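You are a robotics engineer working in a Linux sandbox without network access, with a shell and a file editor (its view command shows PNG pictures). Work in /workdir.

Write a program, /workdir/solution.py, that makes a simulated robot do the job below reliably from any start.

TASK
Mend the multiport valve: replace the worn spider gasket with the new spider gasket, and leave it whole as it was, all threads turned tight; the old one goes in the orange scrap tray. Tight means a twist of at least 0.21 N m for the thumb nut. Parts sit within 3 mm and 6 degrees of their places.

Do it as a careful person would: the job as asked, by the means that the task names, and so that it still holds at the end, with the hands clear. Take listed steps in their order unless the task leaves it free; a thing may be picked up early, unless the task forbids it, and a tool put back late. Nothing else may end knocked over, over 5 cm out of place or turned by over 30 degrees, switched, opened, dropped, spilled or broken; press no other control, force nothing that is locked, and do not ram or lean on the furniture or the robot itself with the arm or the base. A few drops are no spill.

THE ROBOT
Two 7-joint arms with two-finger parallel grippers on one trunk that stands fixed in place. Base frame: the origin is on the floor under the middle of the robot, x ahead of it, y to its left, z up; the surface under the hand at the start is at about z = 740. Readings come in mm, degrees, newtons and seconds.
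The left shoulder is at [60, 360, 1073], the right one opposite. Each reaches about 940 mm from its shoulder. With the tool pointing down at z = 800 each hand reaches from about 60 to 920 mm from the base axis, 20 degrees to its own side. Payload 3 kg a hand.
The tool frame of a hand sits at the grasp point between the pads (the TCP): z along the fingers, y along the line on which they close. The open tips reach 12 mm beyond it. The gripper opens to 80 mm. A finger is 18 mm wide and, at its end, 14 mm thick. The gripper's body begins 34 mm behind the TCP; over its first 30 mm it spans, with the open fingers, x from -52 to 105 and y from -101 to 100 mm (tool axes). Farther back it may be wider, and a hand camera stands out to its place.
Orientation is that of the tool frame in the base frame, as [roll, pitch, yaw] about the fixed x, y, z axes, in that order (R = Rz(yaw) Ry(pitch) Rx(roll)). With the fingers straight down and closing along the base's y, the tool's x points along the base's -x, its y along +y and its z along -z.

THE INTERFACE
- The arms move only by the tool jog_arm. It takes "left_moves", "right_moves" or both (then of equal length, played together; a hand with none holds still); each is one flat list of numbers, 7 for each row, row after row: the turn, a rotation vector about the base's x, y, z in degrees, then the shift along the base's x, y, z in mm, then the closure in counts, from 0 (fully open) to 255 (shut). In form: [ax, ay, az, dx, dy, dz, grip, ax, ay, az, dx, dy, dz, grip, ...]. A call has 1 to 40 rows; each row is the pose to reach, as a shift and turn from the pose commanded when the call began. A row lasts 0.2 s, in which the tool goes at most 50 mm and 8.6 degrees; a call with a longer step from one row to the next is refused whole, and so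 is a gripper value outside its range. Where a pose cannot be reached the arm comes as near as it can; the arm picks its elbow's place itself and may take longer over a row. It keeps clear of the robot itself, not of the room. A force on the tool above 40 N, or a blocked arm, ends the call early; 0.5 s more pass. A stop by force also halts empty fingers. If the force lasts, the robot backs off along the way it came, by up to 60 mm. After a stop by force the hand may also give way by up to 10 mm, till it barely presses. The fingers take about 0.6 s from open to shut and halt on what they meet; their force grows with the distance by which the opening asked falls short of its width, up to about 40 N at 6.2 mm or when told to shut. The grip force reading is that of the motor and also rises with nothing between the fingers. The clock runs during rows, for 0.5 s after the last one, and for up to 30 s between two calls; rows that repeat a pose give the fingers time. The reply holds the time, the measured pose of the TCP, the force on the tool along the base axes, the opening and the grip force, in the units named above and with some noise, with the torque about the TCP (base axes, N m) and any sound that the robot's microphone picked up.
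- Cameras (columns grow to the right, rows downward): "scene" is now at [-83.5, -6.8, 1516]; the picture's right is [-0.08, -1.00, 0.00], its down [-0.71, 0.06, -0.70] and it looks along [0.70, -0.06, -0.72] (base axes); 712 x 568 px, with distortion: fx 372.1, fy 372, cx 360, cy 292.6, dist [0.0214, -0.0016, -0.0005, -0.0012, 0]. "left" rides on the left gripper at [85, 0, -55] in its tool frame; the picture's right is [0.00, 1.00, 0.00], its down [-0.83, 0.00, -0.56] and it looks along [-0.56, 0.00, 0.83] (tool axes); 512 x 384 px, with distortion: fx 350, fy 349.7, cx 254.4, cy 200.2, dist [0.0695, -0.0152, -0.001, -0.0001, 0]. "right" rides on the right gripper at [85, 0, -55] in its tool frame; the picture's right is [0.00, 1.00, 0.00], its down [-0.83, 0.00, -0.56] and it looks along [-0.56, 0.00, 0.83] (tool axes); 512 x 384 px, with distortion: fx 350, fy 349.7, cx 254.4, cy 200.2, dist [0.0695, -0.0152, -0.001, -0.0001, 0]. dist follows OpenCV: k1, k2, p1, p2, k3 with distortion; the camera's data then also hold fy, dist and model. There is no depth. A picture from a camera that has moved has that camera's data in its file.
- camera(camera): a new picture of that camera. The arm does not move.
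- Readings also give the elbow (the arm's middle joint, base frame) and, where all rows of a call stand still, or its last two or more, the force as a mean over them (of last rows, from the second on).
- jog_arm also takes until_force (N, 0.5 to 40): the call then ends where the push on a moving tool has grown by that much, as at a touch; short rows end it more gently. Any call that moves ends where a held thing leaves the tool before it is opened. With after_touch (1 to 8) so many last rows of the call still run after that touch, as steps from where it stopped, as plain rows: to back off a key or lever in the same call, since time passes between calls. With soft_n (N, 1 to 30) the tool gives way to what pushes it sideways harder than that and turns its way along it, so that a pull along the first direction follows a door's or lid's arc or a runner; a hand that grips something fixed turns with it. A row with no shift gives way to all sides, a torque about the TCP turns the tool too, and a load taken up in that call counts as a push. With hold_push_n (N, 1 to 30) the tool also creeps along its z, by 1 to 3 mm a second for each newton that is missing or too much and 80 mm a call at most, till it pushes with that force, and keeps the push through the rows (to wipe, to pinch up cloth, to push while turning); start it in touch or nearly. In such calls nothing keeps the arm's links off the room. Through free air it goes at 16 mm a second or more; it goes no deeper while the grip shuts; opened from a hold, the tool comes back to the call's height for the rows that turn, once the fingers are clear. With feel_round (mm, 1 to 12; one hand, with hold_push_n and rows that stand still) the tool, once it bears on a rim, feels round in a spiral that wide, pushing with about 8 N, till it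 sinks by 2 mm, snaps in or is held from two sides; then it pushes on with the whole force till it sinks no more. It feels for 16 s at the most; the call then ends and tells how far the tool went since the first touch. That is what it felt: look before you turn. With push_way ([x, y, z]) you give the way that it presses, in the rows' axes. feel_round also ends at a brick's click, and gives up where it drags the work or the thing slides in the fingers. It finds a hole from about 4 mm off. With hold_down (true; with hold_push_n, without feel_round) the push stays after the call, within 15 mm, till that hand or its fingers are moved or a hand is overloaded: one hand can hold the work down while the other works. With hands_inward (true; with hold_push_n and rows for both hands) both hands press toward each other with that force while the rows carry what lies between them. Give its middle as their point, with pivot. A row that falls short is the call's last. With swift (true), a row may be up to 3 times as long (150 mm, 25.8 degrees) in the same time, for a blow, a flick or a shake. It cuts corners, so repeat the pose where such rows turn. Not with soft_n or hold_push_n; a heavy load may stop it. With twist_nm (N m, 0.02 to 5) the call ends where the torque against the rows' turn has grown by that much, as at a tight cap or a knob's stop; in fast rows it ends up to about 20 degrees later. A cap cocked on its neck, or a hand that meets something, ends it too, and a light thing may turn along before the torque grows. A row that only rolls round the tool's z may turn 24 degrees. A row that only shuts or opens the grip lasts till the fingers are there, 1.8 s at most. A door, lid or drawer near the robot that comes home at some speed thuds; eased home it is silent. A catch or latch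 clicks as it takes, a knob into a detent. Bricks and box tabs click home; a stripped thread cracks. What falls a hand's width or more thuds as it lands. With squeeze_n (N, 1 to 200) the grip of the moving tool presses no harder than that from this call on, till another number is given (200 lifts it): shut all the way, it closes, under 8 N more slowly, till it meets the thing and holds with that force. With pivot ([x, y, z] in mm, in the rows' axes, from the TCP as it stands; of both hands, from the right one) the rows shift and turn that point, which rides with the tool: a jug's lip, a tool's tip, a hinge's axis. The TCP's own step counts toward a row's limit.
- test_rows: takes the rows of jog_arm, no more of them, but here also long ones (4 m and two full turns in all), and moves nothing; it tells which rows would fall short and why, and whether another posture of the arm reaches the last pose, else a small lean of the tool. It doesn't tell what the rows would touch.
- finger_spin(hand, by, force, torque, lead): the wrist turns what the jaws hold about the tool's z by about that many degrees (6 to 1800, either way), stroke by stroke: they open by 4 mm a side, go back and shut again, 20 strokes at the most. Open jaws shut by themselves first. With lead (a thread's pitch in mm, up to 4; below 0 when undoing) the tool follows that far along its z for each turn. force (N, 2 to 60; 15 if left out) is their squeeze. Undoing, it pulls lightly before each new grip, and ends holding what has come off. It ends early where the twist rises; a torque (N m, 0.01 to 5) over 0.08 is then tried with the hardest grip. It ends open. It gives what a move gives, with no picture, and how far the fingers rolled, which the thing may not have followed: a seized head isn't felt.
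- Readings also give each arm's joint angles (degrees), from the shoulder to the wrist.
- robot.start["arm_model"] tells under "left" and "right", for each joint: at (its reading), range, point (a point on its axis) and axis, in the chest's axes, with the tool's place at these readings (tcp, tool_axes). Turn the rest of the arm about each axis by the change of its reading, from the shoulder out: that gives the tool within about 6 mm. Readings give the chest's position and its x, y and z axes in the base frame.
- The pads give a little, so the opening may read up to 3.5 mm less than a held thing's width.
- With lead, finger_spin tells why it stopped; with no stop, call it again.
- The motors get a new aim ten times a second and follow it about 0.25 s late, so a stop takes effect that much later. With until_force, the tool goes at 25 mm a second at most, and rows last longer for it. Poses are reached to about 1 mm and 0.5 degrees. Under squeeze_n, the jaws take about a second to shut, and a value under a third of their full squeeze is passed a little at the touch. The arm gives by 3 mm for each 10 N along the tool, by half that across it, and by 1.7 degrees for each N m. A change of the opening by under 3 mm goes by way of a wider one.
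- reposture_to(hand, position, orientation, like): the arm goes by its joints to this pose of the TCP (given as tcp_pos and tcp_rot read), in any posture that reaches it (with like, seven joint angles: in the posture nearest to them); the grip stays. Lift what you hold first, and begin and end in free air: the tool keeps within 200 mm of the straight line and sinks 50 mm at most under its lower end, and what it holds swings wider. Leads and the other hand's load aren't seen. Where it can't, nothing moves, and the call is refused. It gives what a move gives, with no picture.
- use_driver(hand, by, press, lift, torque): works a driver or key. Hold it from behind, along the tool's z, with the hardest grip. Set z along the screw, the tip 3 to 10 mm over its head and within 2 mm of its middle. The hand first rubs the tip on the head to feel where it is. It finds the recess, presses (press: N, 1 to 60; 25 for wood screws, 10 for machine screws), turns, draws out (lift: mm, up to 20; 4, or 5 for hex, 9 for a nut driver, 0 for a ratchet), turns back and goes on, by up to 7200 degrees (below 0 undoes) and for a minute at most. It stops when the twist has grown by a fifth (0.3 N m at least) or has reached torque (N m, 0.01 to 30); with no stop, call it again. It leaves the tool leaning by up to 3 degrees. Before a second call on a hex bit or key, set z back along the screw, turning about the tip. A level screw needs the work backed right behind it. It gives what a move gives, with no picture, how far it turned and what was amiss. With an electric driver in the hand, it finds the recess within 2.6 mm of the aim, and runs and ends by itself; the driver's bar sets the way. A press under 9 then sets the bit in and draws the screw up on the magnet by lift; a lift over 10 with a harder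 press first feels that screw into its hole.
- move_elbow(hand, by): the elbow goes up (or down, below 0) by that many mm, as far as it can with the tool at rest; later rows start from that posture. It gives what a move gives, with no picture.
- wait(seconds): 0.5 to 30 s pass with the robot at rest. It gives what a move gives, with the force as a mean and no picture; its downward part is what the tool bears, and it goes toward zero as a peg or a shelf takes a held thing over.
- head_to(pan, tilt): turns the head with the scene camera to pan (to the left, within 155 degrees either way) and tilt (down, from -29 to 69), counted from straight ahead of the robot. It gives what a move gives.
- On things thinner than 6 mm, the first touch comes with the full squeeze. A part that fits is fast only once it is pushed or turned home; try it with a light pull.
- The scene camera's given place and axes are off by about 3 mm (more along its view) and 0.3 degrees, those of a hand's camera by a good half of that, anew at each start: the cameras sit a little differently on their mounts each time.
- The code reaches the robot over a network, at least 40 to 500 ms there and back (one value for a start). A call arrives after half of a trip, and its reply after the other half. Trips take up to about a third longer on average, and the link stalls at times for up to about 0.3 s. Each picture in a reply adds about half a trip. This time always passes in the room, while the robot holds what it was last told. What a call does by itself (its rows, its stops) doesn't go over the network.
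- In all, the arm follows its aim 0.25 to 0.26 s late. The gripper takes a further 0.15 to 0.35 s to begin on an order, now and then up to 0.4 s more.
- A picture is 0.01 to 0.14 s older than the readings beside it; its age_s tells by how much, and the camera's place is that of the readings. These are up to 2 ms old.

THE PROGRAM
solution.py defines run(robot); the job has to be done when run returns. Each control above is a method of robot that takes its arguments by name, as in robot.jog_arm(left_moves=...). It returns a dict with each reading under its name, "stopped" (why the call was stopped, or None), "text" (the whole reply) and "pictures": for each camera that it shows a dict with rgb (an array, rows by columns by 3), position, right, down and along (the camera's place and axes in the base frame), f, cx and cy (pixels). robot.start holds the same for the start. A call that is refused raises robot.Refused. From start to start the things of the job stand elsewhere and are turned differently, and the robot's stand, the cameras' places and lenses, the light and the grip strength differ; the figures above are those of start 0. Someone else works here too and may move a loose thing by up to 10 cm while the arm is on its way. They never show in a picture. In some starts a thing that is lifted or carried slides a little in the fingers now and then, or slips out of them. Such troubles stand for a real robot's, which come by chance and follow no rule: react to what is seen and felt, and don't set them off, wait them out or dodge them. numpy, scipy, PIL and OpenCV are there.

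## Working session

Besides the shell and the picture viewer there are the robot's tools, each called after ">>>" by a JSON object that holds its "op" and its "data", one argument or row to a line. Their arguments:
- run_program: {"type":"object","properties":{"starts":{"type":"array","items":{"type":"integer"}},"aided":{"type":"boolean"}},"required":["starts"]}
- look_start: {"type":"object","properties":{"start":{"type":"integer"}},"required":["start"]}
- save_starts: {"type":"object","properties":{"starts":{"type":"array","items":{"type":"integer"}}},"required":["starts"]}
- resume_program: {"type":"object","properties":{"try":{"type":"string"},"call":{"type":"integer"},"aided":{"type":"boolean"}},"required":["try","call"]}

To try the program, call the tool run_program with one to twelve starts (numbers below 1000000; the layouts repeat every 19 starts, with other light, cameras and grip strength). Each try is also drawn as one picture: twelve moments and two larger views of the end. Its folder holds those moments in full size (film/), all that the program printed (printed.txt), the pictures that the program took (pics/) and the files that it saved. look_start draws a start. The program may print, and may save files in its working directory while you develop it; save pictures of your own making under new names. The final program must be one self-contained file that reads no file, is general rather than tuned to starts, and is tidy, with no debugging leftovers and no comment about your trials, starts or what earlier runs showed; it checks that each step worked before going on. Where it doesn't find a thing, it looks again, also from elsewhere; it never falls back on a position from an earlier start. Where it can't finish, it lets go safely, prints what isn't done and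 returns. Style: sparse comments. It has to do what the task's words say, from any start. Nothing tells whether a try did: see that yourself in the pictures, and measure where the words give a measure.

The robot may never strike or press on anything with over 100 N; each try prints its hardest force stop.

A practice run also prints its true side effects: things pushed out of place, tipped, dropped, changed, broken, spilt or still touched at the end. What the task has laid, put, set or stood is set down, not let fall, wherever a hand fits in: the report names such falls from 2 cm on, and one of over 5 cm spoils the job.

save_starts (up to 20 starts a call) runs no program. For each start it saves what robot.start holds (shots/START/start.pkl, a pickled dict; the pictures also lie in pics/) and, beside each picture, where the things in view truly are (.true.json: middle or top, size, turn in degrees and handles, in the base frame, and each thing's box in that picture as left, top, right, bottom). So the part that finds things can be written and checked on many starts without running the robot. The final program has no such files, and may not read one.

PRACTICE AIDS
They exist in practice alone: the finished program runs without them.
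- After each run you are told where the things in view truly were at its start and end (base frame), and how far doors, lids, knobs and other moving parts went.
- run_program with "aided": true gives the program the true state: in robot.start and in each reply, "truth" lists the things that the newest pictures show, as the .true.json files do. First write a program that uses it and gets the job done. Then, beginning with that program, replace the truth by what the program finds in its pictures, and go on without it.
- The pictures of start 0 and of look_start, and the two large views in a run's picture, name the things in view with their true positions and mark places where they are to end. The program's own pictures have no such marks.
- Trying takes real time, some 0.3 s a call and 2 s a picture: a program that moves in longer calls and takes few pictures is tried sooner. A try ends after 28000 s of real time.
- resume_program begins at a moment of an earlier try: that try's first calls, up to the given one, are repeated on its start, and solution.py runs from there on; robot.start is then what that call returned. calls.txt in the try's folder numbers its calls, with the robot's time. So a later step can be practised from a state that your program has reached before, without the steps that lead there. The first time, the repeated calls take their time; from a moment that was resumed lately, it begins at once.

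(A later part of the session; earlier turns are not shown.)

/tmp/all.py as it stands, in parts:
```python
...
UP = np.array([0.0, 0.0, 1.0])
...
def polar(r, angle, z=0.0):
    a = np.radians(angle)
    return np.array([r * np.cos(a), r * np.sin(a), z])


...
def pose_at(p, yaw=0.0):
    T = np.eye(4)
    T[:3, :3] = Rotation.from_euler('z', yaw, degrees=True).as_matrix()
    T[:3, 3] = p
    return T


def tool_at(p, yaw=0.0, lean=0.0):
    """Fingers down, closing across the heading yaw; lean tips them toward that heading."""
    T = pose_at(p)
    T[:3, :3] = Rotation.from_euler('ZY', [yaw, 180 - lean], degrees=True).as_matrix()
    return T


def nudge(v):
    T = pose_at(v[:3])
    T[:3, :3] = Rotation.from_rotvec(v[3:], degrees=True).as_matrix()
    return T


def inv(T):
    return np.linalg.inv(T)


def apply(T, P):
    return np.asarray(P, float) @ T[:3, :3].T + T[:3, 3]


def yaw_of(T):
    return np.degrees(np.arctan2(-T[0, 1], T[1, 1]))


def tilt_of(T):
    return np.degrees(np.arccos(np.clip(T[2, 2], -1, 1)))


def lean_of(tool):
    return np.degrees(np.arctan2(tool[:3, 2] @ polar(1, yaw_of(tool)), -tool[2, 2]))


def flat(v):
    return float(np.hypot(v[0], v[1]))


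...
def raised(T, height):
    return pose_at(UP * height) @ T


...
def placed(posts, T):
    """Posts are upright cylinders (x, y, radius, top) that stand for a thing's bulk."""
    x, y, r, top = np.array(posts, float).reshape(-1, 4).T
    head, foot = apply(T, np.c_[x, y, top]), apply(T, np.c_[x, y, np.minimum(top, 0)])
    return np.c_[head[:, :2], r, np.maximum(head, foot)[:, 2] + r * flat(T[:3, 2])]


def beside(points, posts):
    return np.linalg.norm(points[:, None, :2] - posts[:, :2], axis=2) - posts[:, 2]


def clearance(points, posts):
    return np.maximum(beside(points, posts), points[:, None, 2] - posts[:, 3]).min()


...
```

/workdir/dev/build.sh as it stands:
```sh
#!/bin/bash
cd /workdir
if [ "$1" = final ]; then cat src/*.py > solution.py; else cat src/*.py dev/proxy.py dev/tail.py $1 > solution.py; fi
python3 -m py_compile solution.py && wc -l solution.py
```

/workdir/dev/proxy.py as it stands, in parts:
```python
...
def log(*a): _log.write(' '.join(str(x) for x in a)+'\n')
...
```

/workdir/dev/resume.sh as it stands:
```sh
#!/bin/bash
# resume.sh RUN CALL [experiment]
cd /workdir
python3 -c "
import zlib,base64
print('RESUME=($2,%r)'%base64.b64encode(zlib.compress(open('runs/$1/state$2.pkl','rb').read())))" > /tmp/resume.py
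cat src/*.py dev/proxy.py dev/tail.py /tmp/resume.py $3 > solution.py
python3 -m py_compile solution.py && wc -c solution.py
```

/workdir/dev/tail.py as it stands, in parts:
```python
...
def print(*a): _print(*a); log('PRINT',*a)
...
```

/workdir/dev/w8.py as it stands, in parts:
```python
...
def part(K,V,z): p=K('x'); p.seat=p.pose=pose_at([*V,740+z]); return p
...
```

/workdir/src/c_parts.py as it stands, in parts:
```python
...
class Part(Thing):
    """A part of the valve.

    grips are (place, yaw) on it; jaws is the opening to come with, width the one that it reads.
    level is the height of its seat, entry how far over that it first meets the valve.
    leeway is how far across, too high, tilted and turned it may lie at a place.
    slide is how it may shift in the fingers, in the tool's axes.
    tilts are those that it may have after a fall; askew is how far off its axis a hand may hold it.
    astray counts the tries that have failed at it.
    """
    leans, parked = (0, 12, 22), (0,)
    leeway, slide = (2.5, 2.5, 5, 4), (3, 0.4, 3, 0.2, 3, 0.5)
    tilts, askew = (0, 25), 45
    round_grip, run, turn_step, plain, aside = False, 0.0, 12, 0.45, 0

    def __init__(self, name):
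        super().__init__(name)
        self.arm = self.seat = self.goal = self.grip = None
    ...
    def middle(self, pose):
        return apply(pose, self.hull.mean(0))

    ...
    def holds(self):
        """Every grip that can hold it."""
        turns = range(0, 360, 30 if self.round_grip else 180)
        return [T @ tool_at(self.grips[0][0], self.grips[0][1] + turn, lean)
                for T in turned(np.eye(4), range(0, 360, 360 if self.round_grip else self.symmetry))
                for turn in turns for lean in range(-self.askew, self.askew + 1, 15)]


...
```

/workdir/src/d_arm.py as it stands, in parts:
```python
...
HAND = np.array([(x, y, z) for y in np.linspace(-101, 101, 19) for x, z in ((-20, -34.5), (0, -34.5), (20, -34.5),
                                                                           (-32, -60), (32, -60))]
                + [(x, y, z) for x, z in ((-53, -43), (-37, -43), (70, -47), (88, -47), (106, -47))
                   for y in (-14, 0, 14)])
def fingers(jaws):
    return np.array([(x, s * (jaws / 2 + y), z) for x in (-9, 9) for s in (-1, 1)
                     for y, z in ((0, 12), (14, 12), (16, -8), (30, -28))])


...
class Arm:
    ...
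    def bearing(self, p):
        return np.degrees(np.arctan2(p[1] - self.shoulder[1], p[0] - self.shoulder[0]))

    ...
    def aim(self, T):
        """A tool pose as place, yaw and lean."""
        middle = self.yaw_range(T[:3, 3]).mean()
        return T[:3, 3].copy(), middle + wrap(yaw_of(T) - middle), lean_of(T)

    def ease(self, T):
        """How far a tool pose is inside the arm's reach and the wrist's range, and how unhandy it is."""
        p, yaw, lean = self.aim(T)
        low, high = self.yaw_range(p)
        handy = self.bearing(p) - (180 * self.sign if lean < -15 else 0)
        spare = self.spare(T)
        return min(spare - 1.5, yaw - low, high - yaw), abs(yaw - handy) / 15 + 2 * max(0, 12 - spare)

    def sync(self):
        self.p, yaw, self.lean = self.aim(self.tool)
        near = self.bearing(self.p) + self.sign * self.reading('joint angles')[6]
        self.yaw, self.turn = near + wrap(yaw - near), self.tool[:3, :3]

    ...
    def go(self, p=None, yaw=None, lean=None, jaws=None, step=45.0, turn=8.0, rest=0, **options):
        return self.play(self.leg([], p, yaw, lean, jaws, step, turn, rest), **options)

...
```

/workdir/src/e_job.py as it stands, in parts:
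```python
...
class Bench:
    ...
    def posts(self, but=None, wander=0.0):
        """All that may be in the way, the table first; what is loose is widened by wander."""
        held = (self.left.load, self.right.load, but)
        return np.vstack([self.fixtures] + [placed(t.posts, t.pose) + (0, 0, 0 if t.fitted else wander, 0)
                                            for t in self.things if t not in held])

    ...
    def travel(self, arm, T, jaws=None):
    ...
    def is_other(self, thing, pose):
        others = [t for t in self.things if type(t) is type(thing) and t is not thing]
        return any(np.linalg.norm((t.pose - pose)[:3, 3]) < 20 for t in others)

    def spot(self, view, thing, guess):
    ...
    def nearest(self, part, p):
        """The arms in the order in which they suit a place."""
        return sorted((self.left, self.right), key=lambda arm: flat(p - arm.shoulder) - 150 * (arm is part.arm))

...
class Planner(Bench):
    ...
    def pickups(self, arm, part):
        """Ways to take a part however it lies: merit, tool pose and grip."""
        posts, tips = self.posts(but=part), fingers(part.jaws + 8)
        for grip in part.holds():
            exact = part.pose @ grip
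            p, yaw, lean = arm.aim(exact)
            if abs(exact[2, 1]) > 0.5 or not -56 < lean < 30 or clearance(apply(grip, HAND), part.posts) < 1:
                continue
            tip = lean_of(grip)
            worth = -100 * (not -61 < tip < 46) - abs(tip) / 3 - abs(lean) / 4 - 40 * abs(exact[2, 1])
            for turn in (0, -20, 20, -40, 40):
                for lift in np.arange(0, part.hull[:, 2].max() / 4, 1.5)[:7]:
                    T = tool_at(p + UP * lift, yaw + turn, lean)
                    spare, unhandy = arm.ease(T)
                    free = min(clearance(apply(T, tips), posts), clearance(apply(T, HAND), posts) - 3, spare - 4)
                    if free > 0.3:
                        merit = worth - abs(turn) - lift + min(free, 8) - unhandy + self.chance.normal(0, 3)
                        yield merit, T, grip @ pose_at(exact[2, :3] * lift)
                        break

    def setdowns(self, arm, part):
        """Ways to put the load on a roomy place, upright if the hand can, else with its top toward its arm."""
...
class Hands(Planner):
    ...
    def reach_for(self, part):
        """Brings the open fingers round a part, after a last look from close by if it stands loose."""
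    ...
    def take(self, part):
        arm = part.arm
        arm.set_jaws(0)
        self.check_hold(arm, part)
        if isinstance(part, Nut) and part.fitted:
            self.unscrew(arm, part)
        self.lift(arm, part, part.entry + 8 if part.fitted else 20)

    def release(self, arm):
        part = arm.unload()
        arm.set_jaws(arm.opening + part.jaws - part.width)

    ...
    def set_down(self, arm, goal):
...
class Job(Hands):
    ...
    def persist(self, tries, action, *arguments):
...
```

```bash
cd /workdir && python3 - <<'E'
import re
p='src/e_job.py'; s=open(p).read()
s=s.replace("""        return any(np.linalg.norm((t.pose - pose)[:3, 3]) < 20 for t in others)
""","""        return any(np.linalg.norm(t.middle(t.pose) - t.middle(pose)) < 24 for t in others)
""")
s=s.replace("""        posts, tips = self.posts(but=part), fingers(part.jaws + 8)
        for grip in part.holds():
            exact = part.pose @ grip
            p, yaw, lean = arm.aim(exact)
            if abs(exact[2, 1]) > 0.5 or not -56 < lean < 30 or clearance(apply(grip, HAND), part.posts) < 1:
""","""        posts, own, tips = self.posts(but=part), np.array(part.posts), fingers(part.jaws + 8)
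        for grip in part.holds():
            exact = part.pose @ grip
            p, yaw, lean = arm.aim(exact)
            if abs(exact[2, 1]) > 0.5 or not -56 < lean < 30 or clearance(apply(grip, HAND), own) < 1:
""")
open(p,'w').write(s)
p='src/c_parts.py'; s=open(p).read()
s=s.replace("""    tilts are those that it may have after a fall; askew is how far off its axis a hand may hold it.
""","""    tilts are those that it may have after a fall; askew is how far off its axis a hand may hold it.
    plain is the share of its outline that must show; aside is how far from the valve it is looked at in the hand.
""")
open(p,'w').write(s)
E
cat > dev/off.py <<'E'
import sys,pickle,glob,json,time,io
import numpy as np
np.set_printoptions(precision=1,suppress=True,linewidth=200)
for f in sorted(glob.glob('/workdir/src/*.py')): exec(compile(open(f).read(),f,'exec'))
def load(run,call):
    job=Job.__new__(Job); job.robot=None
    class U(pickle.Unpickler):
        def persistent_load(s,k): return None if k=='robot' else globals()[k[1:]]
    job.__dict__.update(U(open(f'/workdir/runs/{run}/state{call}.pkl','rb')).load()); return job
def show(T): return f'{T[:3,3]} yaw {yaw_of(T):.1f} tilt {tilt_of(T):.1f} axis {T[:3,2].round(2).tolist()}'
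def posed(p,axis,yaw=0):
    axis=np.array(axis,float); axis/=np.linalg.norm(axis); v=np.cross(UP,axis); a=np.degrees(np.arccos(axis[2]))
    v=v/np.linalg.norm(v)*a if np.linalg.norm(v)>1e-9 else np.array([a,0,0.])
    return nudge([*p,*v])@pose_at(0,yaw)
def trial(job,part,depth=0):
    for arm in job.nearest(part,part.pose[:3,3]):
        t=time.time(); o=sorted(job.pickups(arm,part),key=lambda o:-o[0])
        print(' '*depth,arm.side,len(o),'pickups',round(time.time()-t,1),'s')
        if o: break
    else: return
    for m,T,g in o[:3]: print(' '*depth,'   ',round(m),arm.aim(T),'tip',round(lean_of(g)))
    _,T,part.grip=o[0]; arm.p,arm.yaw,arm.lean=arm.aim(raised(T,30)); arm.load=part
    t=time.time(); o=sorted(job.setdowns(arm,part),key=lambda o:-o[0]); print(' '*depth,len(o),'setdowns',round(time.time()-t,1),'s')
    for m,T in o[:2]: print(' '*depth,'   ',round(m),arm.aim(T),show(T@inv(part.grip)))
    arm.load=None
    if o:
        part.pose=o[0][1]@inv(part.grip)
        return tilt_of(part.pose)
E
cat > dev/w14.py <<'E'
exec(open('/workdir/dev/off.py').read())
job=load('023_start1',173); p=job.rotor; p.fitted=False; p.pose=posed([792.6,-196.7,744.9],[.05,-.07,1],10); trial(job,p)
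job=load('023_start6',372); p=job.nuts[2]; p.pose=posed([850.6,183.9,747.5],[.44,.82,.36]); 
for i in range(3):
    t=trial(job,p)
    if t is None or t<25: break
for h in range(0,360,45):
    print('== heading',h)
    p.pose=posed([650,330,749.5],polar(1,h,.2))
    for i in range(3):
        t=trial(job,p,2*i)
        if t is None or t<25: break
        p.pose=posed([*p.pose[:2,3],749.5],[*p.pose[:2,2]/flat(p.pose[:3,2]),.2])
print('== upside down'); p.pose=posed([650,330,774],[0,0,-1])
for i in range(3):
    t=trial(job,p,2*i)
    if t is None or t<25: break
    p.pose=posed([*p.pose[:2,3],749.5],[*p.pose[:2,2]/flat(p.pose[:3,2]),.2])
E
python3 dev/w14.py 2>&1 | sed 's/np.float64//g;s/array//g' | cut -c1-200
```

```text
 right 171 pickups 2.7 s
     5 (([ 796.5, -202.2,  823.6]), (9.917745558402459), (-2.1302150930341237)) tip 0
     5 (([ 796.5, -202.2,  823.6]), (-50.01635356754878), (-4.901942741679793)) tip 0
     5 (([ 796.5, -202.2,  823.6]), (-20.098477219495962), (-4.061732673542959)) tip 0
 120 setdowns 0.8 s
     16 (([ 780.2, -259.9,  819.4]), (0.0), (7.016709298534876e-15)) [ 780.2 -259.9  740.4] yaw 0.0 tilt 0.0 axis [0.0, 0.0, 1.0]
     13 (([ 780.2, -269.9,  819.4]), (15.0), (7.016709298534876e-15)) [ 780.2 -269.9  740.4] yaw 15.0 tilt 0.0 axis [-0.0, 0.0, 1.0]
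 left 26 pickups 1.5 s
     -83 (([861.2, 203.6, 756.2]), (-67.26060214914145), (23.477294954784742)) tip -45
     -159 (([861.2, 203.6, 757.7]), (49.18131353802318), (27.585795827791657)) tip 90
     -159 (([861.2, 203.6, 756.2]), (-138.86070485172365), (-21.166461081635582)) tip -90
 256 setdowns 0.6 s
     21 (([690.2, 669.9, 764.2]), (-149.99999999999997), (-45.0)) [690.2 669.9 740.2] yaw -60.0 tilt 0.0 axis [0.0, 0.0, 1.0]
     18 (([690.2, 669.9, 764.2]), (-90.00000000000001), (-45.0)) [690.2 669.9 740.2] yaw -0.0 tilt 0.0 axis [0.0, 0.0, 1.0]
== heading 0
 left 0 pickups 1.4 s
 right 0 pickups 1.5 s
== heading 45
 left 22 pickups 0.9 s
     -74 (([666.6, 346.6, 760.2]), (-158.00807827278246), (18.878194250205624)) tip -60
     -90 (([666.6, 346.6, 760.2]), (-171.99192172721757), (18.878194250205617)) tip -60
     -90 (([666.6, 346.6, 760.2]), (-178.00807827278246), (18.878194250205624)) tip -60
 258 setdowns 0.6 s
     -3 (([691.7, 666.6, 769.9]), (-90.00000000000001), (-45.0)) [690.2 665.5 744.1] yaw 60.9 tilt 15.0 axis [0.0, 0.26, 0.97]
     -4 (([689.8, 666.3, 769.9]), (-120.00000000000001), (-45.0)) [688.  666.1 744.1] yaw 30.9 tilt 15.0 axis [0.13, 0.22, 0.97]
== heading 90
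 left 2 pickups 1.2 s
     -202 (([650. , 353.5, 761.7]), (-43.54004336954204), (-14.840809830597127)) tip -90
     -217 (([650. , 353.5, 761.7]), (-43.54004336954207), (-31.390181829539145)) tip -105
 260 setdowns 0.5 s
     -64 (([689.7, 673.9, 773.3]), (-149.99999999999997), (-45.0)) [679.8 663.9 750.8] yaw -99.2 tilt 45.0 axis [0.61, 0.35, 0.71]
     -64 (([687.8, 673.1, 773.3]), (-120.00000000000001), (-45.0)) [684.2 659.5 750.8] yaw -69.2 tilt 45.0 axis [0.35, 0.61, 0.71]
   left 90 pickups 0.7 s
       -37 (([700.2, 675.7, 755.7]), (-150.0), (18.690067525979778)) tip -60
       -55 (([700.2, 675.7, 755.7]), (-130.0), (18.690067525979778)) tip -60
       -56 (([700.2, 675.7, 755.7]), (-143.54004336954205), (19.325781660771675)) tip -60
   253 setdowns 0.6 s
       13 (([690.6, 670.2, 767.9]), (-149.99999999999997), (-45.0)) [686.4 667.7 744.1] yaw 0.9 tilt 15.0 axis [0.22, 0.13, 0.97]
       12 (([690.4, 670.3, 767.9]), (-120.00000000000001), (-45.0)) [688.  666.1 744.1] yaw 30.9 tilt 15.0 axis [0.13, 0.22, 0.97]
== heading 135
 left 12 pickups 0.9 s
     -75 (([633.4, 346.6, 760.2]), (-181.99192172721754), (-49.2472738215438)) tip 30
     -75 (([633.4, 346.6, 761.7]), (-181.99192172721754), (-34.1828465293023)) tip 45
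     -77 (([633.4, 346.6, 761.7]), (-188.00807827278246), (-34.182846529302275)) tip 45
 701 setdowns 1.4 s
     29 (([684.5, 668.4, 765.4]), (30.0), (29.999999999999993)) [690.2 669.9 740.2] yaw -120.0 tilt 0.0 axis [-0.0, -0.0, 1.0]
     27 (([604.5, 658.4, 765.4]), (30.0), (29.999999999999993)) [610.2 659.9 740.2] yaw -120.0 tilt 0.0 axis [-0.0, -0.0, 1.0]
== heading 180
 left 0 pickups 1.4 s
 right 0 pickups 1.4 s
== heading 225
 left 37 pickups 0.8 s
     -57 (([633.4, 313.4, 755.7]), (68.0080782727824), (18.878194250205645)) tip -60
     -59 (([633.4, 313.4, 755.7]), (61.991921727217544), (18.878194250205645)) tip -60
     -61 (([633.4, 313.4, 755.7]), (-111.99192172721757), (-34.18284652930229)) tip 45
 270 setdowns 0.7 s
     -2 (([680.5, 660.5, 767.9]), (-149.99999999999997), (-45.0)) [676.4 657.7 744.1] yaw 150.9 tilt 15.0 axis [0.22, 0.13, 0.97]
     -6 (([690.5, 670.5, 767.9]), (-149.99999999999997), (-45.0)) [686.4 667.7 744.1] yaw 150.9 tilt 15.0 axis [0.22, 0.13, 0.97]
== heading 270
 left 91 pickups 0.7 s
     -31 (([650. , 306.5, 755.7]), (90.00000000000003), (18.690067525979828)) tip -60
     -38 (([650. , 306.5, 761.7]), (-89.99999999999997), (-33.690067525979764)) tip 45
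     -46 (([650. , 306.5, 755.7]), (-109.99999999999997), (-33.69006752597977)) tip 45
 271 setdowns 0.6 s
     -5 (([680.6, 660.2, 767.9]), (-149.99999999999997), (-45.0)) [676.4 657.7 744.1] yaw 120.0 tilt 15.0 axis [0.22, 0.13, 0.97]
     -5 (([690.6, 670.2, 767.9]), (-149.99999999999997), (-45.0)) [686.4 667.7 744.1] yaw 120.0 tilt 15.0 axis [0.22, 0.13, 0.97]
== heading 315
 left 22 pickups 0.9 s
     -70 (([666.6, 313.4, 761.7]), (-68.00807827278246), (-34.1828465293023)) tip 45
     -78 (([666.6, 313.4, 761.7]), (-88.00807827278246), (-34.182846529302296)) tip 45
     -84 (([666.6, 313.4, 755.7]), (91.99192172721757), (18.878194250205627)) tip -60
 700 setdowns 1.5 s
     4 (([689.2, 664.3, 769.4]), (59.99999999999997), (34.00000000000001)) [688.6 667.1 743.1] yaw 119.5 tilt 11.0 axis [0.1, 0.17, 0.98]
     4 (([606.5, 655.6, 769.4]), (30.0), (34.00000000000001)) [607.4 658.3 743.1] yaw 89.5 tilt 11.0 axis [0.17, 0.1, 0.98]
== upside down
 left 0 pickups 0.0 s
 right 0 pickups 0.0 s
```

```bash
cd /workdir && python3 - <<'E'
p='src/e_job.py'; s=open(p).read()
s=s.replace("posts, own, tips = self.posts(but=part), np.array(part.posts), fingers(part.jaws + 8)","posts, own, tips = self.posts(but=part), placed(part.posts, part.pose), fingers(part.jaws + 8)")
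s=s.replace("clearance(apply(grip, HAND), own) < 1","clearance(apply(exact, HAND), own) < 1")
open(p,'w').write(s)
E
sed -i 's/650,330/620,-330/g' dev/w14.py; python3 dev/w14.py 2>&1 | sed 's/np.float64//g;s/array//g' | grep -v '^ *-\?[0-9]* ((.*tip' | cut -c1-200
cat > dev/x4.py <<'E'

# practice only: resume later than the checkpoint, with the current part astray
_in4=Job.__init__
def _in5(s,robot):
    _in4(s,robot); part=s.steps[0][1]
    for a in (s.left,s.right): a.reply=robot.start; a.sync(); a.load=None; a.jaws=a.opening
    s.out=part.arm; part.astray=1; part.fitted=False; part.pose=pose_at(LAST); s.steps=s.steps[:COUNT]
Job.__init__=_in5
E
tail -2 runs/023_start6/calls.txt runs/023_start1/calls.txt runs/023_start14/calls.txt
```

```text
 right 171 pickups 2.4 s
 120 setdowns 0.7 s
     16 (([ 780.2, -259.9,  819.4]), (0.0), (7.016709298534876e-15)) [ 780.2 -259.9  740.4] yaw 0.0 tilt 0.0 axis [0.0, 0.0, 1.0]
     13 (([ 780.2, -269.9,  819.4]), (15.0), (7.016709298534876e-15)) [ 780.2 -269.9  740.4] yaw 15.0 tilt 0.0 axis [-0.0, 0.0, 1.0]
 left 28 pickups 1.7 s
 256 setdowns 0.7 s
     20 (([690.2, 669.9, 764.2]), (-120.00000000000001), (-45.0)) [690.2 669.9 740.2] yaw -30.0 tilt 0.0 axis [-0.0, -0.0, 1.0]
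     19 (([610.2, 659.9, 764.2]), (-149.99999999999997), (-45.0)) [610.2 659.9 740.2] yaw -60.0 tilt 0.0 axis [0.0, 0.0, 1.0]
== heading 0
 right 130 pickups 0.8 s
 185 setdowns 0.8 s
     -18 (([ 570.6, -149.8,  767.9]), (210.0), (-45.0)) [ 566.4 -152.3  744.1] yaw 30.0 tilt 15.0 axis [0.22, 0.13, 0.97]
     -19 (([ 550.7, -119.9,  767.9]), (194.99999999999994), (-44.999999999999986)) [ 546.  -121.2  744.1] yaw 15.0 tilt 15.0 axis [0.25, 0.07, 0.97]
== heading 45
 right 75 pickups 0.5 s
 481 setdowns 1.3 s
     -8 (([ 550. , -119.7,  767.2]), (30.0), (34.00000000000001)) [ 547.4 -121.7  743.1] yaw -29.5 tilt 11.0 axis [0.17, 0.1, 0.98]
     -8 (([ 549.9, -119.8,  767.2]), (45.0), (34.0)) [ 547.9 -122.4  743.1] yaw -14.5 tilt 11.0 axis [0.13, 0.13, 0.98]
== heading 90
 right 120 pickups 0.7 s
 479 setdowns 1.6 s
     15 (([ 548.8, -120.4,  764.5]), (15.0), (29.999999999999996)) [ 550.2 -120.1  740.2] yaw -75.0 tilt 0.0 axis [0.0, -0.0, 1.0]
     15 (([ 549.2, -121.1,  764.5]), (45.0), (29.999999999999993)) [ 550.2 -120.1  740.2] yaw -45.0 tilt 0.0 axis [0.0, 0.0, 1.0]
== heading 135
 right 110 pickups 0.3 s
 482 setdowns 1.4 s
     -9 (([ 550. , -120.4,  767.2]), (-30.00000000000003), (34.00000000000001)) [ 547.4 -118.4  743.1] yaw -150.5 tilt 11.0 axis [0.17, -0.1, 0.98]
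     -9 (([ 550.5, -120.3,  767.2]), (60.0), (34.00000000000001)) [ 548.6 -122.9  743.1] yaw -60.5 tilt 11.0 axis [0.1, 0.17, 0.98]
== heading 180
 right 128 pickups 0.6 s
 479 setdowns 1.6 s
     14 (([ 548.9, -120.8,  764.5]), (30.0), (29.999999999999993)) [ 550.2 -120.1  740.2] yaw -150.0 tilt 0.0 axis [0.0, -0.0, 1.0]
     11 (([ 548.7, -120.1,  764.5]), (0.0), (29.999999999999996)) [ 550.2 -120.1  740.2] yaw -180.0 tilt 0.0 axis [-0.0, -0.0, 1.0]
== heading 225
 right 68 pickups 0.6 s
 183 setdowns 0.6 s
     -19 (([ 550.5, -119.5,  767.9]), (210.00000000000003), (-45.0)) [ 546.4 -122.3  744.1] yaw 150.9 tilt 15.0 axis [0.22, 0.13, 0.97]
     -21 (([ 570.5, -149.5,  767.9]), (210.0), (-45.0)) [ 566.4 -152.3  744.1] yaw 150.9 tilt 15.0 axis [0.22, 0.13, 0.97]
== heading 270
 right 123 pickups 0.6 s
 185 setdowns 0.6 s
     -19 (([ 550.6, -119.8,  767.9]), (210.00000000000003), (-45.0)) [ 546.4 -122.3  744.1] yaw 120.0 tilt 15.0 axis [0.22, 0.13, 0.97]
     -20 (([ 550.6, -120.3,  767.9]), (150.0), (-44.99999999999999)) [ 546.4 -117.9  744.1] yaw 60.0 tilt 15.0 axis [0.22, -0.13, 0.97]
== heading 315
 right 110 pickups 0.3 s
 183 setdowns 0.8 s
     -17 (([ 550.6, -119.6,  767.9]), (195.0), (-44.999999999999986)) [ 546.  -121.2  744.1] yaw 44.1 tilt 15.0 axis [0.25, 0.07, 0.97]
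     -18 (([ 550.5, -119.5,  767.9]), (210.00000000000003), (-45.0)) [ 546.4 -122.3  744.1] yaw 59.1 tilt 15.0 axis [0.22, 0.13, 0.97]
== upside down
 right 288 pickups 2.8 s
 168 setdowns 0.7 s
     -155 (([ 569.1, -151.9,  760.4]), (60.0), (-45.0)) [ 577.6 -137.3  770.2] yaw -120.0 tilt 120.0 axis [-0.43, -0.75, -0.5]
     -155 (([ 548.1, -120.6,  760.4]), (15.0), (-44.99999999999999)) [ 564.4 -116.3  770.2] yaw -165.0 tilt 120.0 axis [-0.84, -0.22, -0.5]
   right 96 pickups 0.9 s
   154 setdowns 0.6 s
       -11 (([ 550.6, -119.8,  767.9]), (210.00000000000003), (-45.0)) [ 546.4 -122.3  744.1] yaw 150.9 tilt 15.0 axis [0.22, 0.13, 0.97]
       -12 (([ 550.7, -120.1,  767.9]), (180.0), (-45.0)) [ 545.8 -120.1  744.1] yaw 120.9 tilt 15.0 axis [0.26, 0.0, 0.97]tail: option used in invalid context -- 2
```

```bash
cd /workdir && for s in 1 6 14; do tail -n 3 runs/023_start$s/calls.txt; done; dev/resume.sh 023_start6 372 dev/x4.py; echo 'LAST=(830,210,780); COUNT=2' >> solution.py
```

```text
193 619.8 s camera
194 649.0 s jog_arm
195 649.1 s camera
384 1084.5 s camera
385 1101.6 s jog_arm
386 1101.8 s camera
109 366.8 s camera
110 384.3 s jog_arm
111 384.4 s camera
147226 solution.py
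```

>>> {"op": "resume_program", "data": {
  "try": "023_start6",
  "call": 385,
  "aided": true
}}

```text
start 6: the program ran to its end; ended at 1265 s after 63 calls; force stops 0; side effects: none; picture: runs/024_start6/film.png
truly, at the start (base frame, mm): new spider gasket middle [837.0, -289.0, 763.0], turned -104.0 degrees; valve cover middle [697.0, 40.0, 851.0], turned -90.0 degrees; valve handle middle [644.0, 40.0, 887.0], turned -90.0 degrees; thumb nut middle [772.0, 40.0, 853.0], turned -90.0 degrees; thumb nut middle [627.0, 115.0, 853.0], turned -90.0 degrees; thumb nut middle [627.0, -36.0, 853.0], turned -90.0 degrees; scrap top [700.0, 440.0, 744.0], turned -90.0 degrees; orange scrap tray middle [700.0, 440.0, 752.0], turned -90.0 degrees
truly, at the end (base frame, mm): valve cover middle [696.0, 40.0, 851.0], turned -90.0 degrees; valve handle middle [643.0, 40.0, 888.0], turned -90.0 degrees; thumb nut middle [772.0, 40.0, 853.0], turned 106.0 degrees; thumb nut middle [627.0, 115.0, 853.0], turned 112.0 degrees; thumb nut middle [627.0, -36.0, 853.0], turned 161.0 degrees; worn spider gasket middle [699.0, 441.0, 747.0], turned -18.0 degrees; scrap top [700.0, 439.0, 744.0], turned -90.0 degrees
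```

```bash
cd /workdir; grep -v '   pair' runs/024_start6/log.txt | cut -c1-230 | head -75
```

```text
== CHECKPOINT 12 call 372
== rescue thumb nut 3
== find thumb nut 3
#373 1102.8 jog left_mo=34 p[814.6 213.7 1026.4] r[179.8 -30.0 -10.7] F[0.0 1.2 -0.5] Mz0.02 w79.7 g0.1 j7 -150.5
#374 1102.8 cam camera=left
-- sightings [832. 191. 747.] t4 q1.00; [832. 191. 753.] t3 q1.00; [835. 192. 762.] t4 q0.89; [773.  40. 856.] t2 q0.83; [774.  43. 862.] t2 q0.83;
#375 1120.5 jog left_mo=34 p[800.9 197.9 864.4] r[179.9 0.0 167.9] F[-0.1 0.0 -0.3] Mz0.0 w79.7 g0.1 j7 7.9
#376 1120.5 cam camera=left
-- found thumb nut 3 [833.91 191.6  740.5 ] yaw -15.0 tilt 1.3 axis [-0.02 -0.01  1.  ]  | est-true [0.54 0.5  0.5 ] dyaw -3.0 true [833.0, 191.0, 757.0] yaw 18.0 tilt 0
-- lies_at thumb nut 3 False [ 206.98  226.5  -102.68] yaw -15.2 tilt 1.3 q 0.65  | est-true [0.54 0.5  0.5 ] dyaw -3.0 true [833.0, 191.0, 757.0] yaw 18.0 tilt 0
-- lies_at thumb nut 3 True [ 0.   -0.    0.31] yaw 0.0 tilt 1.3 q 0.65  | est-true [0.54 0.5  0.5 ] dyaw -3.0 true [833.0, 191.0, 757.0] yaw 18.0 tilt 0
== put_on thumb nut 3
#377 1122.6 jog left_mo=3 p[792.5 200.2 889.2] r[179.9 0.0 167.9] F[0.6 -0.9 0.5] Mz0.0 w79.7 g0.0 j7 8.0
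#378 1122.6 cam camera=left
-- spot thumb nut 3 [833.18 191.68 740.2 ] yaw 6.0 tilt 0.0 q [1.   0.28 0.32 0.34]
-- locate thumb nut 3 [833.18 191.68 740.2 ] yaw 6.0 tilt 0.0  | est-true [0.18 0.68 0.2 ] dyaw -12.0 true [833.0, 191.0, 757.0] yaw 18.0 tilt 0
#379 1125.3 jog left_mo=7 p[834.0 192.0 794.2] r[-180.0 0.3 156.3] F[0.2 0.1 -1.4] Mz-0.01 w40.7 g0.0 j7 -5.3
#380 1125.3 cam camera=left
#381 1126.8 jog left_mo=2 p[832.8 191.8 796.5] r[-179.8 -0.2 155.8] F[-0.9 -0.2 -0.1] Mz-0.02 w40.7 g0.1 j7 -6.0
#382 1129.3 jog left_mo=9,until_f=5 p[833.8 190.5 765.5] r[179.7 -0.4 155.8] F[-0.2 -0.3 0.7] Mz-0.01 w40.7 g0.1 j7 -6.3
-- reach_for thumb nut 3 [833.32 191.61 740.4 ] yaw -24.0 tilt 0.0 q [0.8  0.91]  | est-true [0.32 0.61 0.4 ] dyaw -12.0 true [833.0, 191.0, 757.0] yaw 18.0 tilt 0
== take thumb nut 3
#383 1131.0 jog left_mo=2 p[833.7 190.7 765.2] r[179.7 -0.4 155.8] F[-0.6 0.1 -0.8] Mz-0.01 w28.4 g35.3 j7 -6.2
#384 1132.5 jog left_mo=4,until_f=15 p[833.7 191.3 784.7] r[179.7 -0.4 155.8] F[0.2 0.3 0.0] Mz0.02 w28.4 g35.4 j7 -6.0
== seat thumb nut 3
#385 1138.1 jog left_mo=24 p[627.2 -36.2 897.2] r[179.8 0.3 60.6] F[-0.7 0.0 -0.8] Mz0.01 w28.4 g34.6 j7 -67.1
#386 1138.1 cam camera=left
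-- regard thumb nut 3 slide [ 0.18 -0.16  0.63] [ 0.04 -0.75  0.  ] q [0.98 0.97 0.98 0.98 0.97 0.1  0.98 0.98]  | est-true [ 0.1  -0.09  0.57] dyaw -13.4 true [627.0, -36.0, 889.0] yaw -76.0 tilt 1
#387 1140.3 jog left_mo=5,until_f=6 p[627.9 -36.4 878.2] r[180.0 -0.8 60.1] F[0.0 0.0 -0.5] Mz0.0 w28.4 g35.3 j7 -66.6
#388 1142.3 jog left_mo=8,until_f=5 p[626.7 -36.1 868.6] r[180.0 -0.8 60.1] F[-0.8 -0.8 -0.3] Mz0.03 w28.4 g34.7 j7 -65.8
     >> stopped in row 7 (left hand): the force on the tool changed by as much as was asked; the commanded pose now lies on the row's line, as far along as the tool got
-- sink thumb nut 3 True off [-1.05 -0.26  0.78]
#389 1144.1 jog left_mo=2 p[627.8 -36.0 868.6] r[180.0 -0.8 60.1] F[0.4 0.3 0.3] Mz-0.02 w40.2 g0.1 j7 -65.9
== screw thumb nut 3
#390 1145.1 jog left_mo=1 p[628.4 -35.9 867.4] r[179.7 -0.3 60.1] F[-1.3 -0.3 0.1] Mz-0.01 w40.2 g0.1 j7 -66.1
#391 1148.8 jog left_mo=12 p[627.4 -35.5 867.9] r[179.5 0.2 -111.6] F[-2.2 0.1 1.1] Mz0.01 w29.2 g34.8 j7 105.7
#392 1152.1 jog left_mo=13,twist_n=0.36 p[627.0 -35.2 867.0] r[179.6 0.0 -49.8] F[-5.0 1.8 -0.5] Mz-0.03 w29.2 g34.8 j7 -169.3
#393 1157.2 jog left_mo=16 p[627.4 -35.1 867.2] r[179.5 0.0 -111.7] F[-3.9 1.2 0.9] Mz-0.02 w28.6 g35.1 j7 105.2
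#394 1160.5 jog left_mo=13,twist_n=0.36 p[626.9 -35.3 866.1] r[179.6 -0.1 -49.9] F[-6.6 2.5 1.5] Mz0.0 w28.6 g35.4 j7 -169.2
#395 1165.8 jog left_mo=16 p[627.4 -35.2 867.2] r[179.5 -0.2 -111.6] F[-4.3 2.0 0.6] Mz0.03 w28.9 g34.9 j7 105.6
#396 1169.1 jog left_mo=13,twist_n=0.36 p[626.8 -35.4 866.3] r[179.7 0.0 -50.1] F[-8.9 3.1 2.6] Mz0.05 w28.9 g35.1 j7 -169.5
#397 1174.2 jog left_mo=16 p[627.6 -34.9 867.0] r[179.4 0.3 -111.9] F[-8.4 4.4 1.3] Mz0.0 w28.4 g34.9 j7 105.8
#398 1177.5 jog left_mo=13,twist_n=0.36 p[626.8 -35.0 865.9] r[179.6 -0.1 -50.0] F[-5.7 2.7 0.8] Mz-0.01 w28.3 g35.0 j7 -169.1
#399 1182.7 jog left_mo=16 p[627.6 -35.2 867.2] r[179.8 0.1 -111.7] F[-4.0 2.7 0.7] Mz0.0 w28.3 g34.8 j7 105.6
#400 1186.1 jog left_mo=13,twist_n=0.36 p[626.8 -35.1 866.4] r[179.8 0.2 -49.8] F[-10.1 4.9 2.9] Mz0.01 w28.3 g34.5 j7 -168.9
#401 1191.0 jog left_mo=16 p[627.2 -35.8 867.5] r[179.5 0.0 -111.5] F[-4.4 1.8 0.6] Mz-0.03 w28.3 g34.7 j7 105.8
#402 1194.3 jog left_mo=13,twist_n=0.36 p[627.2 -35.6 866.3] r[179.7 0.0 -49.9] F[-6.8 3.1 0.6] Mz-0.03 w28.3 g35.1 j7 -169.3
#403 1199.4 jog left_mo=16 p[627.3 -35.6 867.0] r[179.5 0.2 -111.5] F[-6.1 2.9 1.8] Mz0.01 w28.3 g34.5 j7 106.6
#404 1205.1 jog left_mo=25,twist_n=0.36 p[627.0 -35.4 866.0] r[179.7 0.1 -49.7] F[-4.2 4.1 0.9] Mz-0.01 w28.3 g35.3 j7 -169.0
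#405 1210.0 jog left_mo=16 p[627.9 -34.2 867.6] r[179.6 -0.1 -111.8] F[-7.2 4.7 2.9] Mz0.05 w28.4 g35.3 j7 105.7
#406 1212.6 jog left_mo=25,twist_n=0.36 p[628.9 -36.6 867.1] r[179.7 -0.2 148.3] F[-1.2 0.8 1.5] Mz-0.36 w28.3 g34.8 j7 15.2
     >> stopped in row 10 (left hand): the torque grew by the amount asked; the commanded pose is now the measured one
#407 1215.5 jog left_mo=5 p[627.1 -35.6 867.8] r[179.9 0.0 119.6] F[0.0 -0.1 -0.3] Mz-0.02 w28.3 g34.3 j7 -11.4
#408 1217.0 jog left_mo=4 p[627.1 -35.6 867.8] r[179.9 0.1 117.2] F[-1.6 -0.2 -0.1] Mz0.17 w28.3 g34.7 j7 -13.6
#409 1218.6 jog left_mo=4 p[627.0 -35.6 867.8] r[179.9 0.1 114.0] F[-0.2 -0.9 -0.9] Mz0.39 w28.3 g34.8 j7 -16.5
-- twist True 2191.8305248972188
#410 1220.4 jog left_mo=2 p[627.1 -35.7 867.8] r[179.9 0.1 113.5] F[-0.3 0.2 -0.5] Mz0.02 w41.2 g0.0 j7 -16.9
#411 1221.9 jog left_mo=4 p[626.7 -35.9 898.7] r[179.9 0.1 113.5] F[0.1 -1.2 0.6] Mz-0.01 w41.2 g0.1 j7 -17.7
#412 1221.9 cam camera=left
-- lies_at thumb nut 3 True [-0.07  0.03 -6.84] yaw -0.0 tilt 1.2 q 0.93  | est-true [0.44 0.74 0.35] dyaw -10.8 true [627.0, -36.0, 853.0] yaw 251.0 tilt 0
-- lies_at thumb nut 3 True [-0.07  0.03 -6.84] yaw -0.0 tilt 1.2 q 0.93  | est-true [0.44 0.74 0.35] dyaw -10.8 true [627.0, -36.0, 853.0] yaw 251.0 tilt 0
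== CHECKPOINT 13 call 412
== put_on handle
#413 1225.8 jog left_mo=14 p[707.1 258.0 890.1] r[179.9 0.1 171.3] F[0.7 0.3 0.3] Mz0.03 w80.0 g0.1 j7 8.5
#414 1225.8 cam camera=left
-- spot handle [750.88 247.89 739.97] yaw -0.5 tilt 0.0 q [0.96 0.33 0.86 0.46]
-- locate handle [750.88 247.89 739.97] yaw -0.5 tilt 0.0  | est-true [-0.11  0.22 -0.03] dyaw 0.5 true [715.0, 248.0, 752.0] yaw -1.0 tilt 0
#415 1230.4 jog left_mo=7 p[749.6 248.7 785.5] r[179.9 0.2 179.7] F[0.3 -0.5 -0.5] Mz-0.02 w44.9 g0.0 j7 17.2
#416 1230.4 cam camera=left
#417 1231.9 jog left_mo=2 p[751.4 247.1 785.4] r[179.9 -0.3 179.7] F[0.6 0.5 -0.9] Mz-0.02 w44.9 g0.1 j7 17.1
#418 1233.0 jog left_mo=2 p[750.2 247.4 786.5] r[179.9 0.2 179.7] F[0.6 -1.2 -0.2] Mz0.0 w44.9 g0.1 j7 17.3
#419 1235.3 jog left_mo=8,until_f=5 p[751.6 247.6 755.4] r[179.9 0.2 179.7] F[0.5 0.0 0.0] Mz0.02 w44.9 g0.0 j7 17.4
-- reach_for handle [750.91 247.75 739.83] yaw -0.5 tilt 0.1 q [0.94 0.96]  | est-true [-0.08  0.02 -0.15] dyaw 0.5 true [715.0, 248.0, 752.0] yaw -1.0 tilt 0
== take handle
#420 1237.3 jog left_mo=2 p[751.5 247.3 755.1] r[179.9 0.2 179.7] F[0.2 0.6 -0.3] Mz-0.01 w25.6 g35.2 j7 17.4
```

View /workdir/runs/024_start6/film.png

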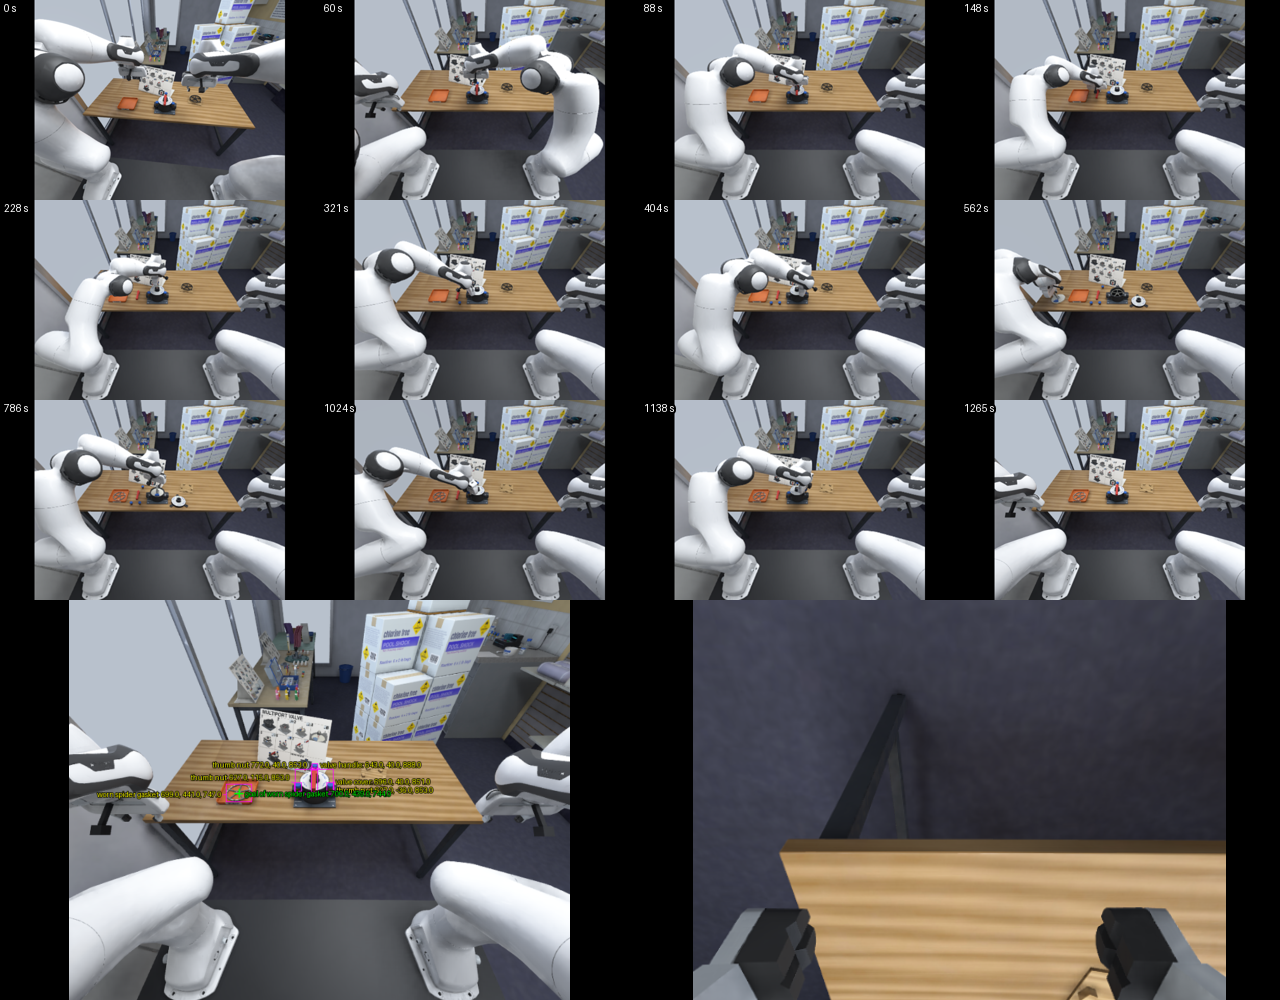

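```bash
cd /workdir && cat > dev/x5.py <<'E'

# practice only: tip a nut over again and again, to exercise the recovery
def _tumble(s,part):
    rng=s.rng; arm=part.arm
    s.reach_for(part); s.take(part)
    V=s.valve[:3,3]
    if rng.random()<0.3:
        p=V+polar(rng.uniform(50,110),rng.uniform(0,360),185); lean=0
    else:
        c=s.places[(np.linalg.norm(s.places-V,axis=1)<330)&(np.linalg.norm((s.places-arm.shoulder)[:,:2],axis=1)<740)&(beside(s.places,s.posts()[1:]).min(1)>40)&(s.room(s.places[:,:2])>70)]
        p=c[rng.integers(len(c))]+UP*rng.uniform(60,110); lean=rng.choice([-45,30,-40])
    for _ in range(50):
        T=tool_at(p,rng.uniform(0,360),lean)
        if arm.ease(T)[0]>10 and clearance(apply(T,HAND),s.posts())>10: break
    else: T=tool_at(p,arm.bearing(p))
    s.travel(arm,T); log('** DROP',part.name,arm.aim(T)); s.release(arm); arm.go(arm.p+UP*30,rest=3)
def _park(s,part):
    s.reach_for(part); s.take(part); s.set_down(part.arm,s.home)
Job.tumble,Job.park=_tumble,_park
def _work(s):
    s.rng=np.random.default_rng([SEED,int(abs(s.robot.start['left_tcp_pos'][0])*10)])
    s.persist(3,s.prepare)
    for i in range(2): s.persist(8,s.attempt,*s.steps[i])
    nut=s.nuts[0]; s.home=nut.pose
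    while s.robot.t<LIMIT:
        s.persist(8,s.attempt,s.tumble,nut); nut.astray=1
        s.persist(8,s.attempt,s.park,nut); log('** RECOVERED',s.robot.t)
Job.work=_work
SEED=1; LIMIT=1000
E
dev/build.sh dev/x5.py
```

```text
1563 solution.py
```

>>> {"op": "run_program", "data": {
  "starts": [1,6,9,14],
  "aided": true
}}

```text
start 1: the program ran to its end; ended at 1093 s after 365 calls; force stops 0; side effects: none; picture: runs/025_start1/film.png
truly, at the start (base frame, mm): new spider gasket middle [686.0, -444.0, 763.0], turned -90.0 degrees; valve cover middle [696.0, -60.0, 851.0], turned -90.0 degrees; valve handle middle [644.0, -60.0, 887.0], turned -90.0 degrees; thumb nut middle [772.0, -60.0, 853.0], turned -90.0 degrees; thumb nut middle [627.0, 15.0, 853.0], turned -90.0 degrees; thumb nut middle [627.0, -136.0, 853.0], turned -90.0 degrees; scrap top [700.0, 340.0, 744.0], turned -90.0 degrees; gasket board middle [686.0, -444.0, 750.0], turned -90.0 degrees; orange scrap tray middle [700.0, 340.0, 752.0], turned -90.0 degrees
truly, at the end (base frame, mm): new spider gasket middle [686.0, -444.0, 763.0], turned -90.0 degrees; valve rotor middle [680.0, -60.0, 849.0], turned -90.0 degrees; valve cover middle [696.0, -60.0, 851.0], turned -90.0 degrees; valve handle middle [614.0, -268.0, 752.0], turned -45.0 degrees; thumb nut middle [589.0, 109.0, 757.0], turned -71.0 degrees; thumb nut middle [627.0, 15.0, 853.0], turned -90.0 degrees; thumb nut middle [627.0, -136.0, 853.0], turned -90.0 degrees; scrap top [703.0, 347.0, 744.0], turned -92.0 degrees
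Trouble: the thumb nut 1 has slipped out.
Trouble: the thumb nut 1 has slipped out.

start 6: the program ran to its end; ended at 655 s after 216 calls; force stops 0; side effects: none; picture: runs/025_start6/film.png
truly, at the start (base frame, mm): new spider gasket middle [837.0, -289.0, 763.0], turned -104.0 degrees; valve cover middle [697.0, 40.0, 851.0], turned -90.0 degrees; valve handle middle [644.0, 40.0, 887.0], turned -90.0 degrees; thumb nut middle [772.0, 40.0, 853.0], turned -90.0 degrees; thumb nut middle [627.0, 115.0, 853.0], turned -90.0 degrees; thumb nut middle [627.0, -36.0, 853.0], turned -90.0 degrees; scrap top [700.0, 440.0, 744.0], turned -90.0 degrees; orange scrap tray middle [700.0, 440.0, 752.0], turned -90.0 degrees
truly, at the end (base frame, mm): new spider gasket middle [837.0, -289.0, 763.0], turned -104.0 degrees; valve rotor middle [680.0, 40.0, 849.0], turned -90.0 degrees; valve cover middle [697.0, 40.0, 851.0], turned -90.0 degrees; valve handle middle [749.0, 242.0, 752.0], turned -77.0 degrees; thumb nut middle [644.0, 241.0, 753.0], turned -22.0 degrees; thumb nut middle [627.0, 115.0, 853.0], turned -90.0 degrees; thumb nut middle [627.0, -36.0, 853.0], turned -90.0 degrees; scrap top [700.0, 440.0, 744.0], turned -90.0 degrees
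Trouble: the fingers have landed on something at the thumb nut 1.
Trouble: the fingers have landed on something at the thumb nut 1.
Trouble: the fingers have landed on something at the thumb nut 1.
Trouble: the fingers have landed on something at the thumb nut 1.
Trouble: the fingers have landed on something at the thumb nut 1.
Trouble: the fingers have landed on something at the thumb nut 1.
Trouble: the fingers have landed on something at the thumb nut 1.
Trouble: the fingers have landed on something at the thumb nut 1.
Stopped: the trouble keeps coming back. Not done: take off the handle, take off the thumb nut 1, take off the thumb nut 2, take off the thumb nut 3, take off the cover, take off the rotor, scrap the worn gasket, put on the new gasket, put on the rotor, put on the cover, put on the thumb nut 1, put on the thumb nut 2, put on the thumb nut 3, put on the handle.

start 9: the program ran to its end; ended at 1084 s after 328 calls; force stops 0; side effects: mv nut on the floor; picture: runs/025_start9/film.png
truly, at the start (base frame, mm): new spider gasket middle [811.0, -410.0, 763.0], turned -78.0 degrees; valve cover middle [746.0, -110.0, 851.0], turned -90.0 degrees; valve handle middle [694.0, -110.0, 887.0], turned -90.0 degrees; thumb nut middle [822.0, -110.0, 853.0], turned -90.0 degrees; thumb nut middle [677.0, -35.0, 853.0], turned -90.0 degrees; thumb nut middle [677.0, -186.0, 853.0], turned -90.0 degrees; scrap top [750.0, 290.0, 744.0], turned -90.0 degrees
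truly, at the end (base frame, mm): new spider gasket middle [811.0, -410.0, 763.0], turned -78.0 degrees; valve rotor middle [730.0, -110.0, 849.0], turned -90.0 degrees; valve cover middle [746.0, -110.0, 851.0], turned -90.0 degrees; valve handle middle [658.0, -324.0, 752.0], turned 0.0 degrees; thumb nut middle [301.0, 247.0, 13.0], turned 66.0 degrees; thumb nut middle [677.0, -35.0, 853.0], turned -90.0 degrees; thumb nut middle [677.0, -186.0, 853.0], turned -90.0 degrees; scrap top [750.0, 290.0, 744.0], turned -90.0 degrees
Trouble: the hands cannot get at the thumb nut 1.
Stopped: the thumb nut 1 is not found. Not done: take off the handle, take off the thumb nut 1, take off the thumb nut 2, take off the thumb nut 3, take off the cover, take off the rotor, scrap the worn gasket, put on the new gasket, put on the rotor, put on the cover, put on the thumb nut 1, put on the thumb nut 2, put on the thumb nut 3, put on the handle.

start 14: the program ran to its end; ended at 690 s after 203 calls; force stops 0; side effects: mv nut on the floor; picture: runs/025_start14/film.png
truly, at the start (base frame, mm): new spider gasket middle [781.0, -551.0, 763.0], turned -54.0 degrees; valve cover middle [696.0, -160.0, 851.0], turned -90.0 degrees; valve handle middle [644.0, -160.0, 887.0], turned -90.0 degrees; thumb nut middle [772.0, -160.0, 853.0], turned -90.0 degrees; thumb nut middle [627.0, -85.0, 853.0], turned -90.0 degrees; thumb nut middle [627.0, -235.0, 853.0], turned -90.0 degrees; scrap top [700.0, 240.0, 744.0], turned -90.0 degrees; orange scrap tray middle [700.0, 240.0, 752.0], turned -90.0 degrees
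truly, at the end (base frame, mm): new spider gasket middle [781.0, -551.0, 763.0], turned -54.0 degrees; valve rotor middle [680.0, -161.0, 849.0], turned -90.0 degrees; valve cover middle [696.0, -160.0, 851.0], turned -90.0 degrees; valve handle middle [644.0, -684.0, 752.0], turned -91.0 degrees; thumb nut middle [516.0, -243.0, 13.0], turned 26.0 degrees; thumb nut middle [627.0, -85.0, 853.0], turned -90.0 degrees; thumb nut middle [627.0, -235.0, 853.0], turned -90.0 degrees; scrap top [700.0, 240.0, 744.0], turned -90.0 degrees
Stopped: the thumb nut 1 is not found. Not done: take off the handle, take off the thumb nut 1, take off the thumb nut 2, take off the thumb nut 3, take off the cover, take off the rotor, scrap the worn gasket, put on the new gasket, put on the rotor, put on the cover, put on the thumb nut 1, put on the thumb nut 2, put on the thumb nut 3, put on the handle.
```

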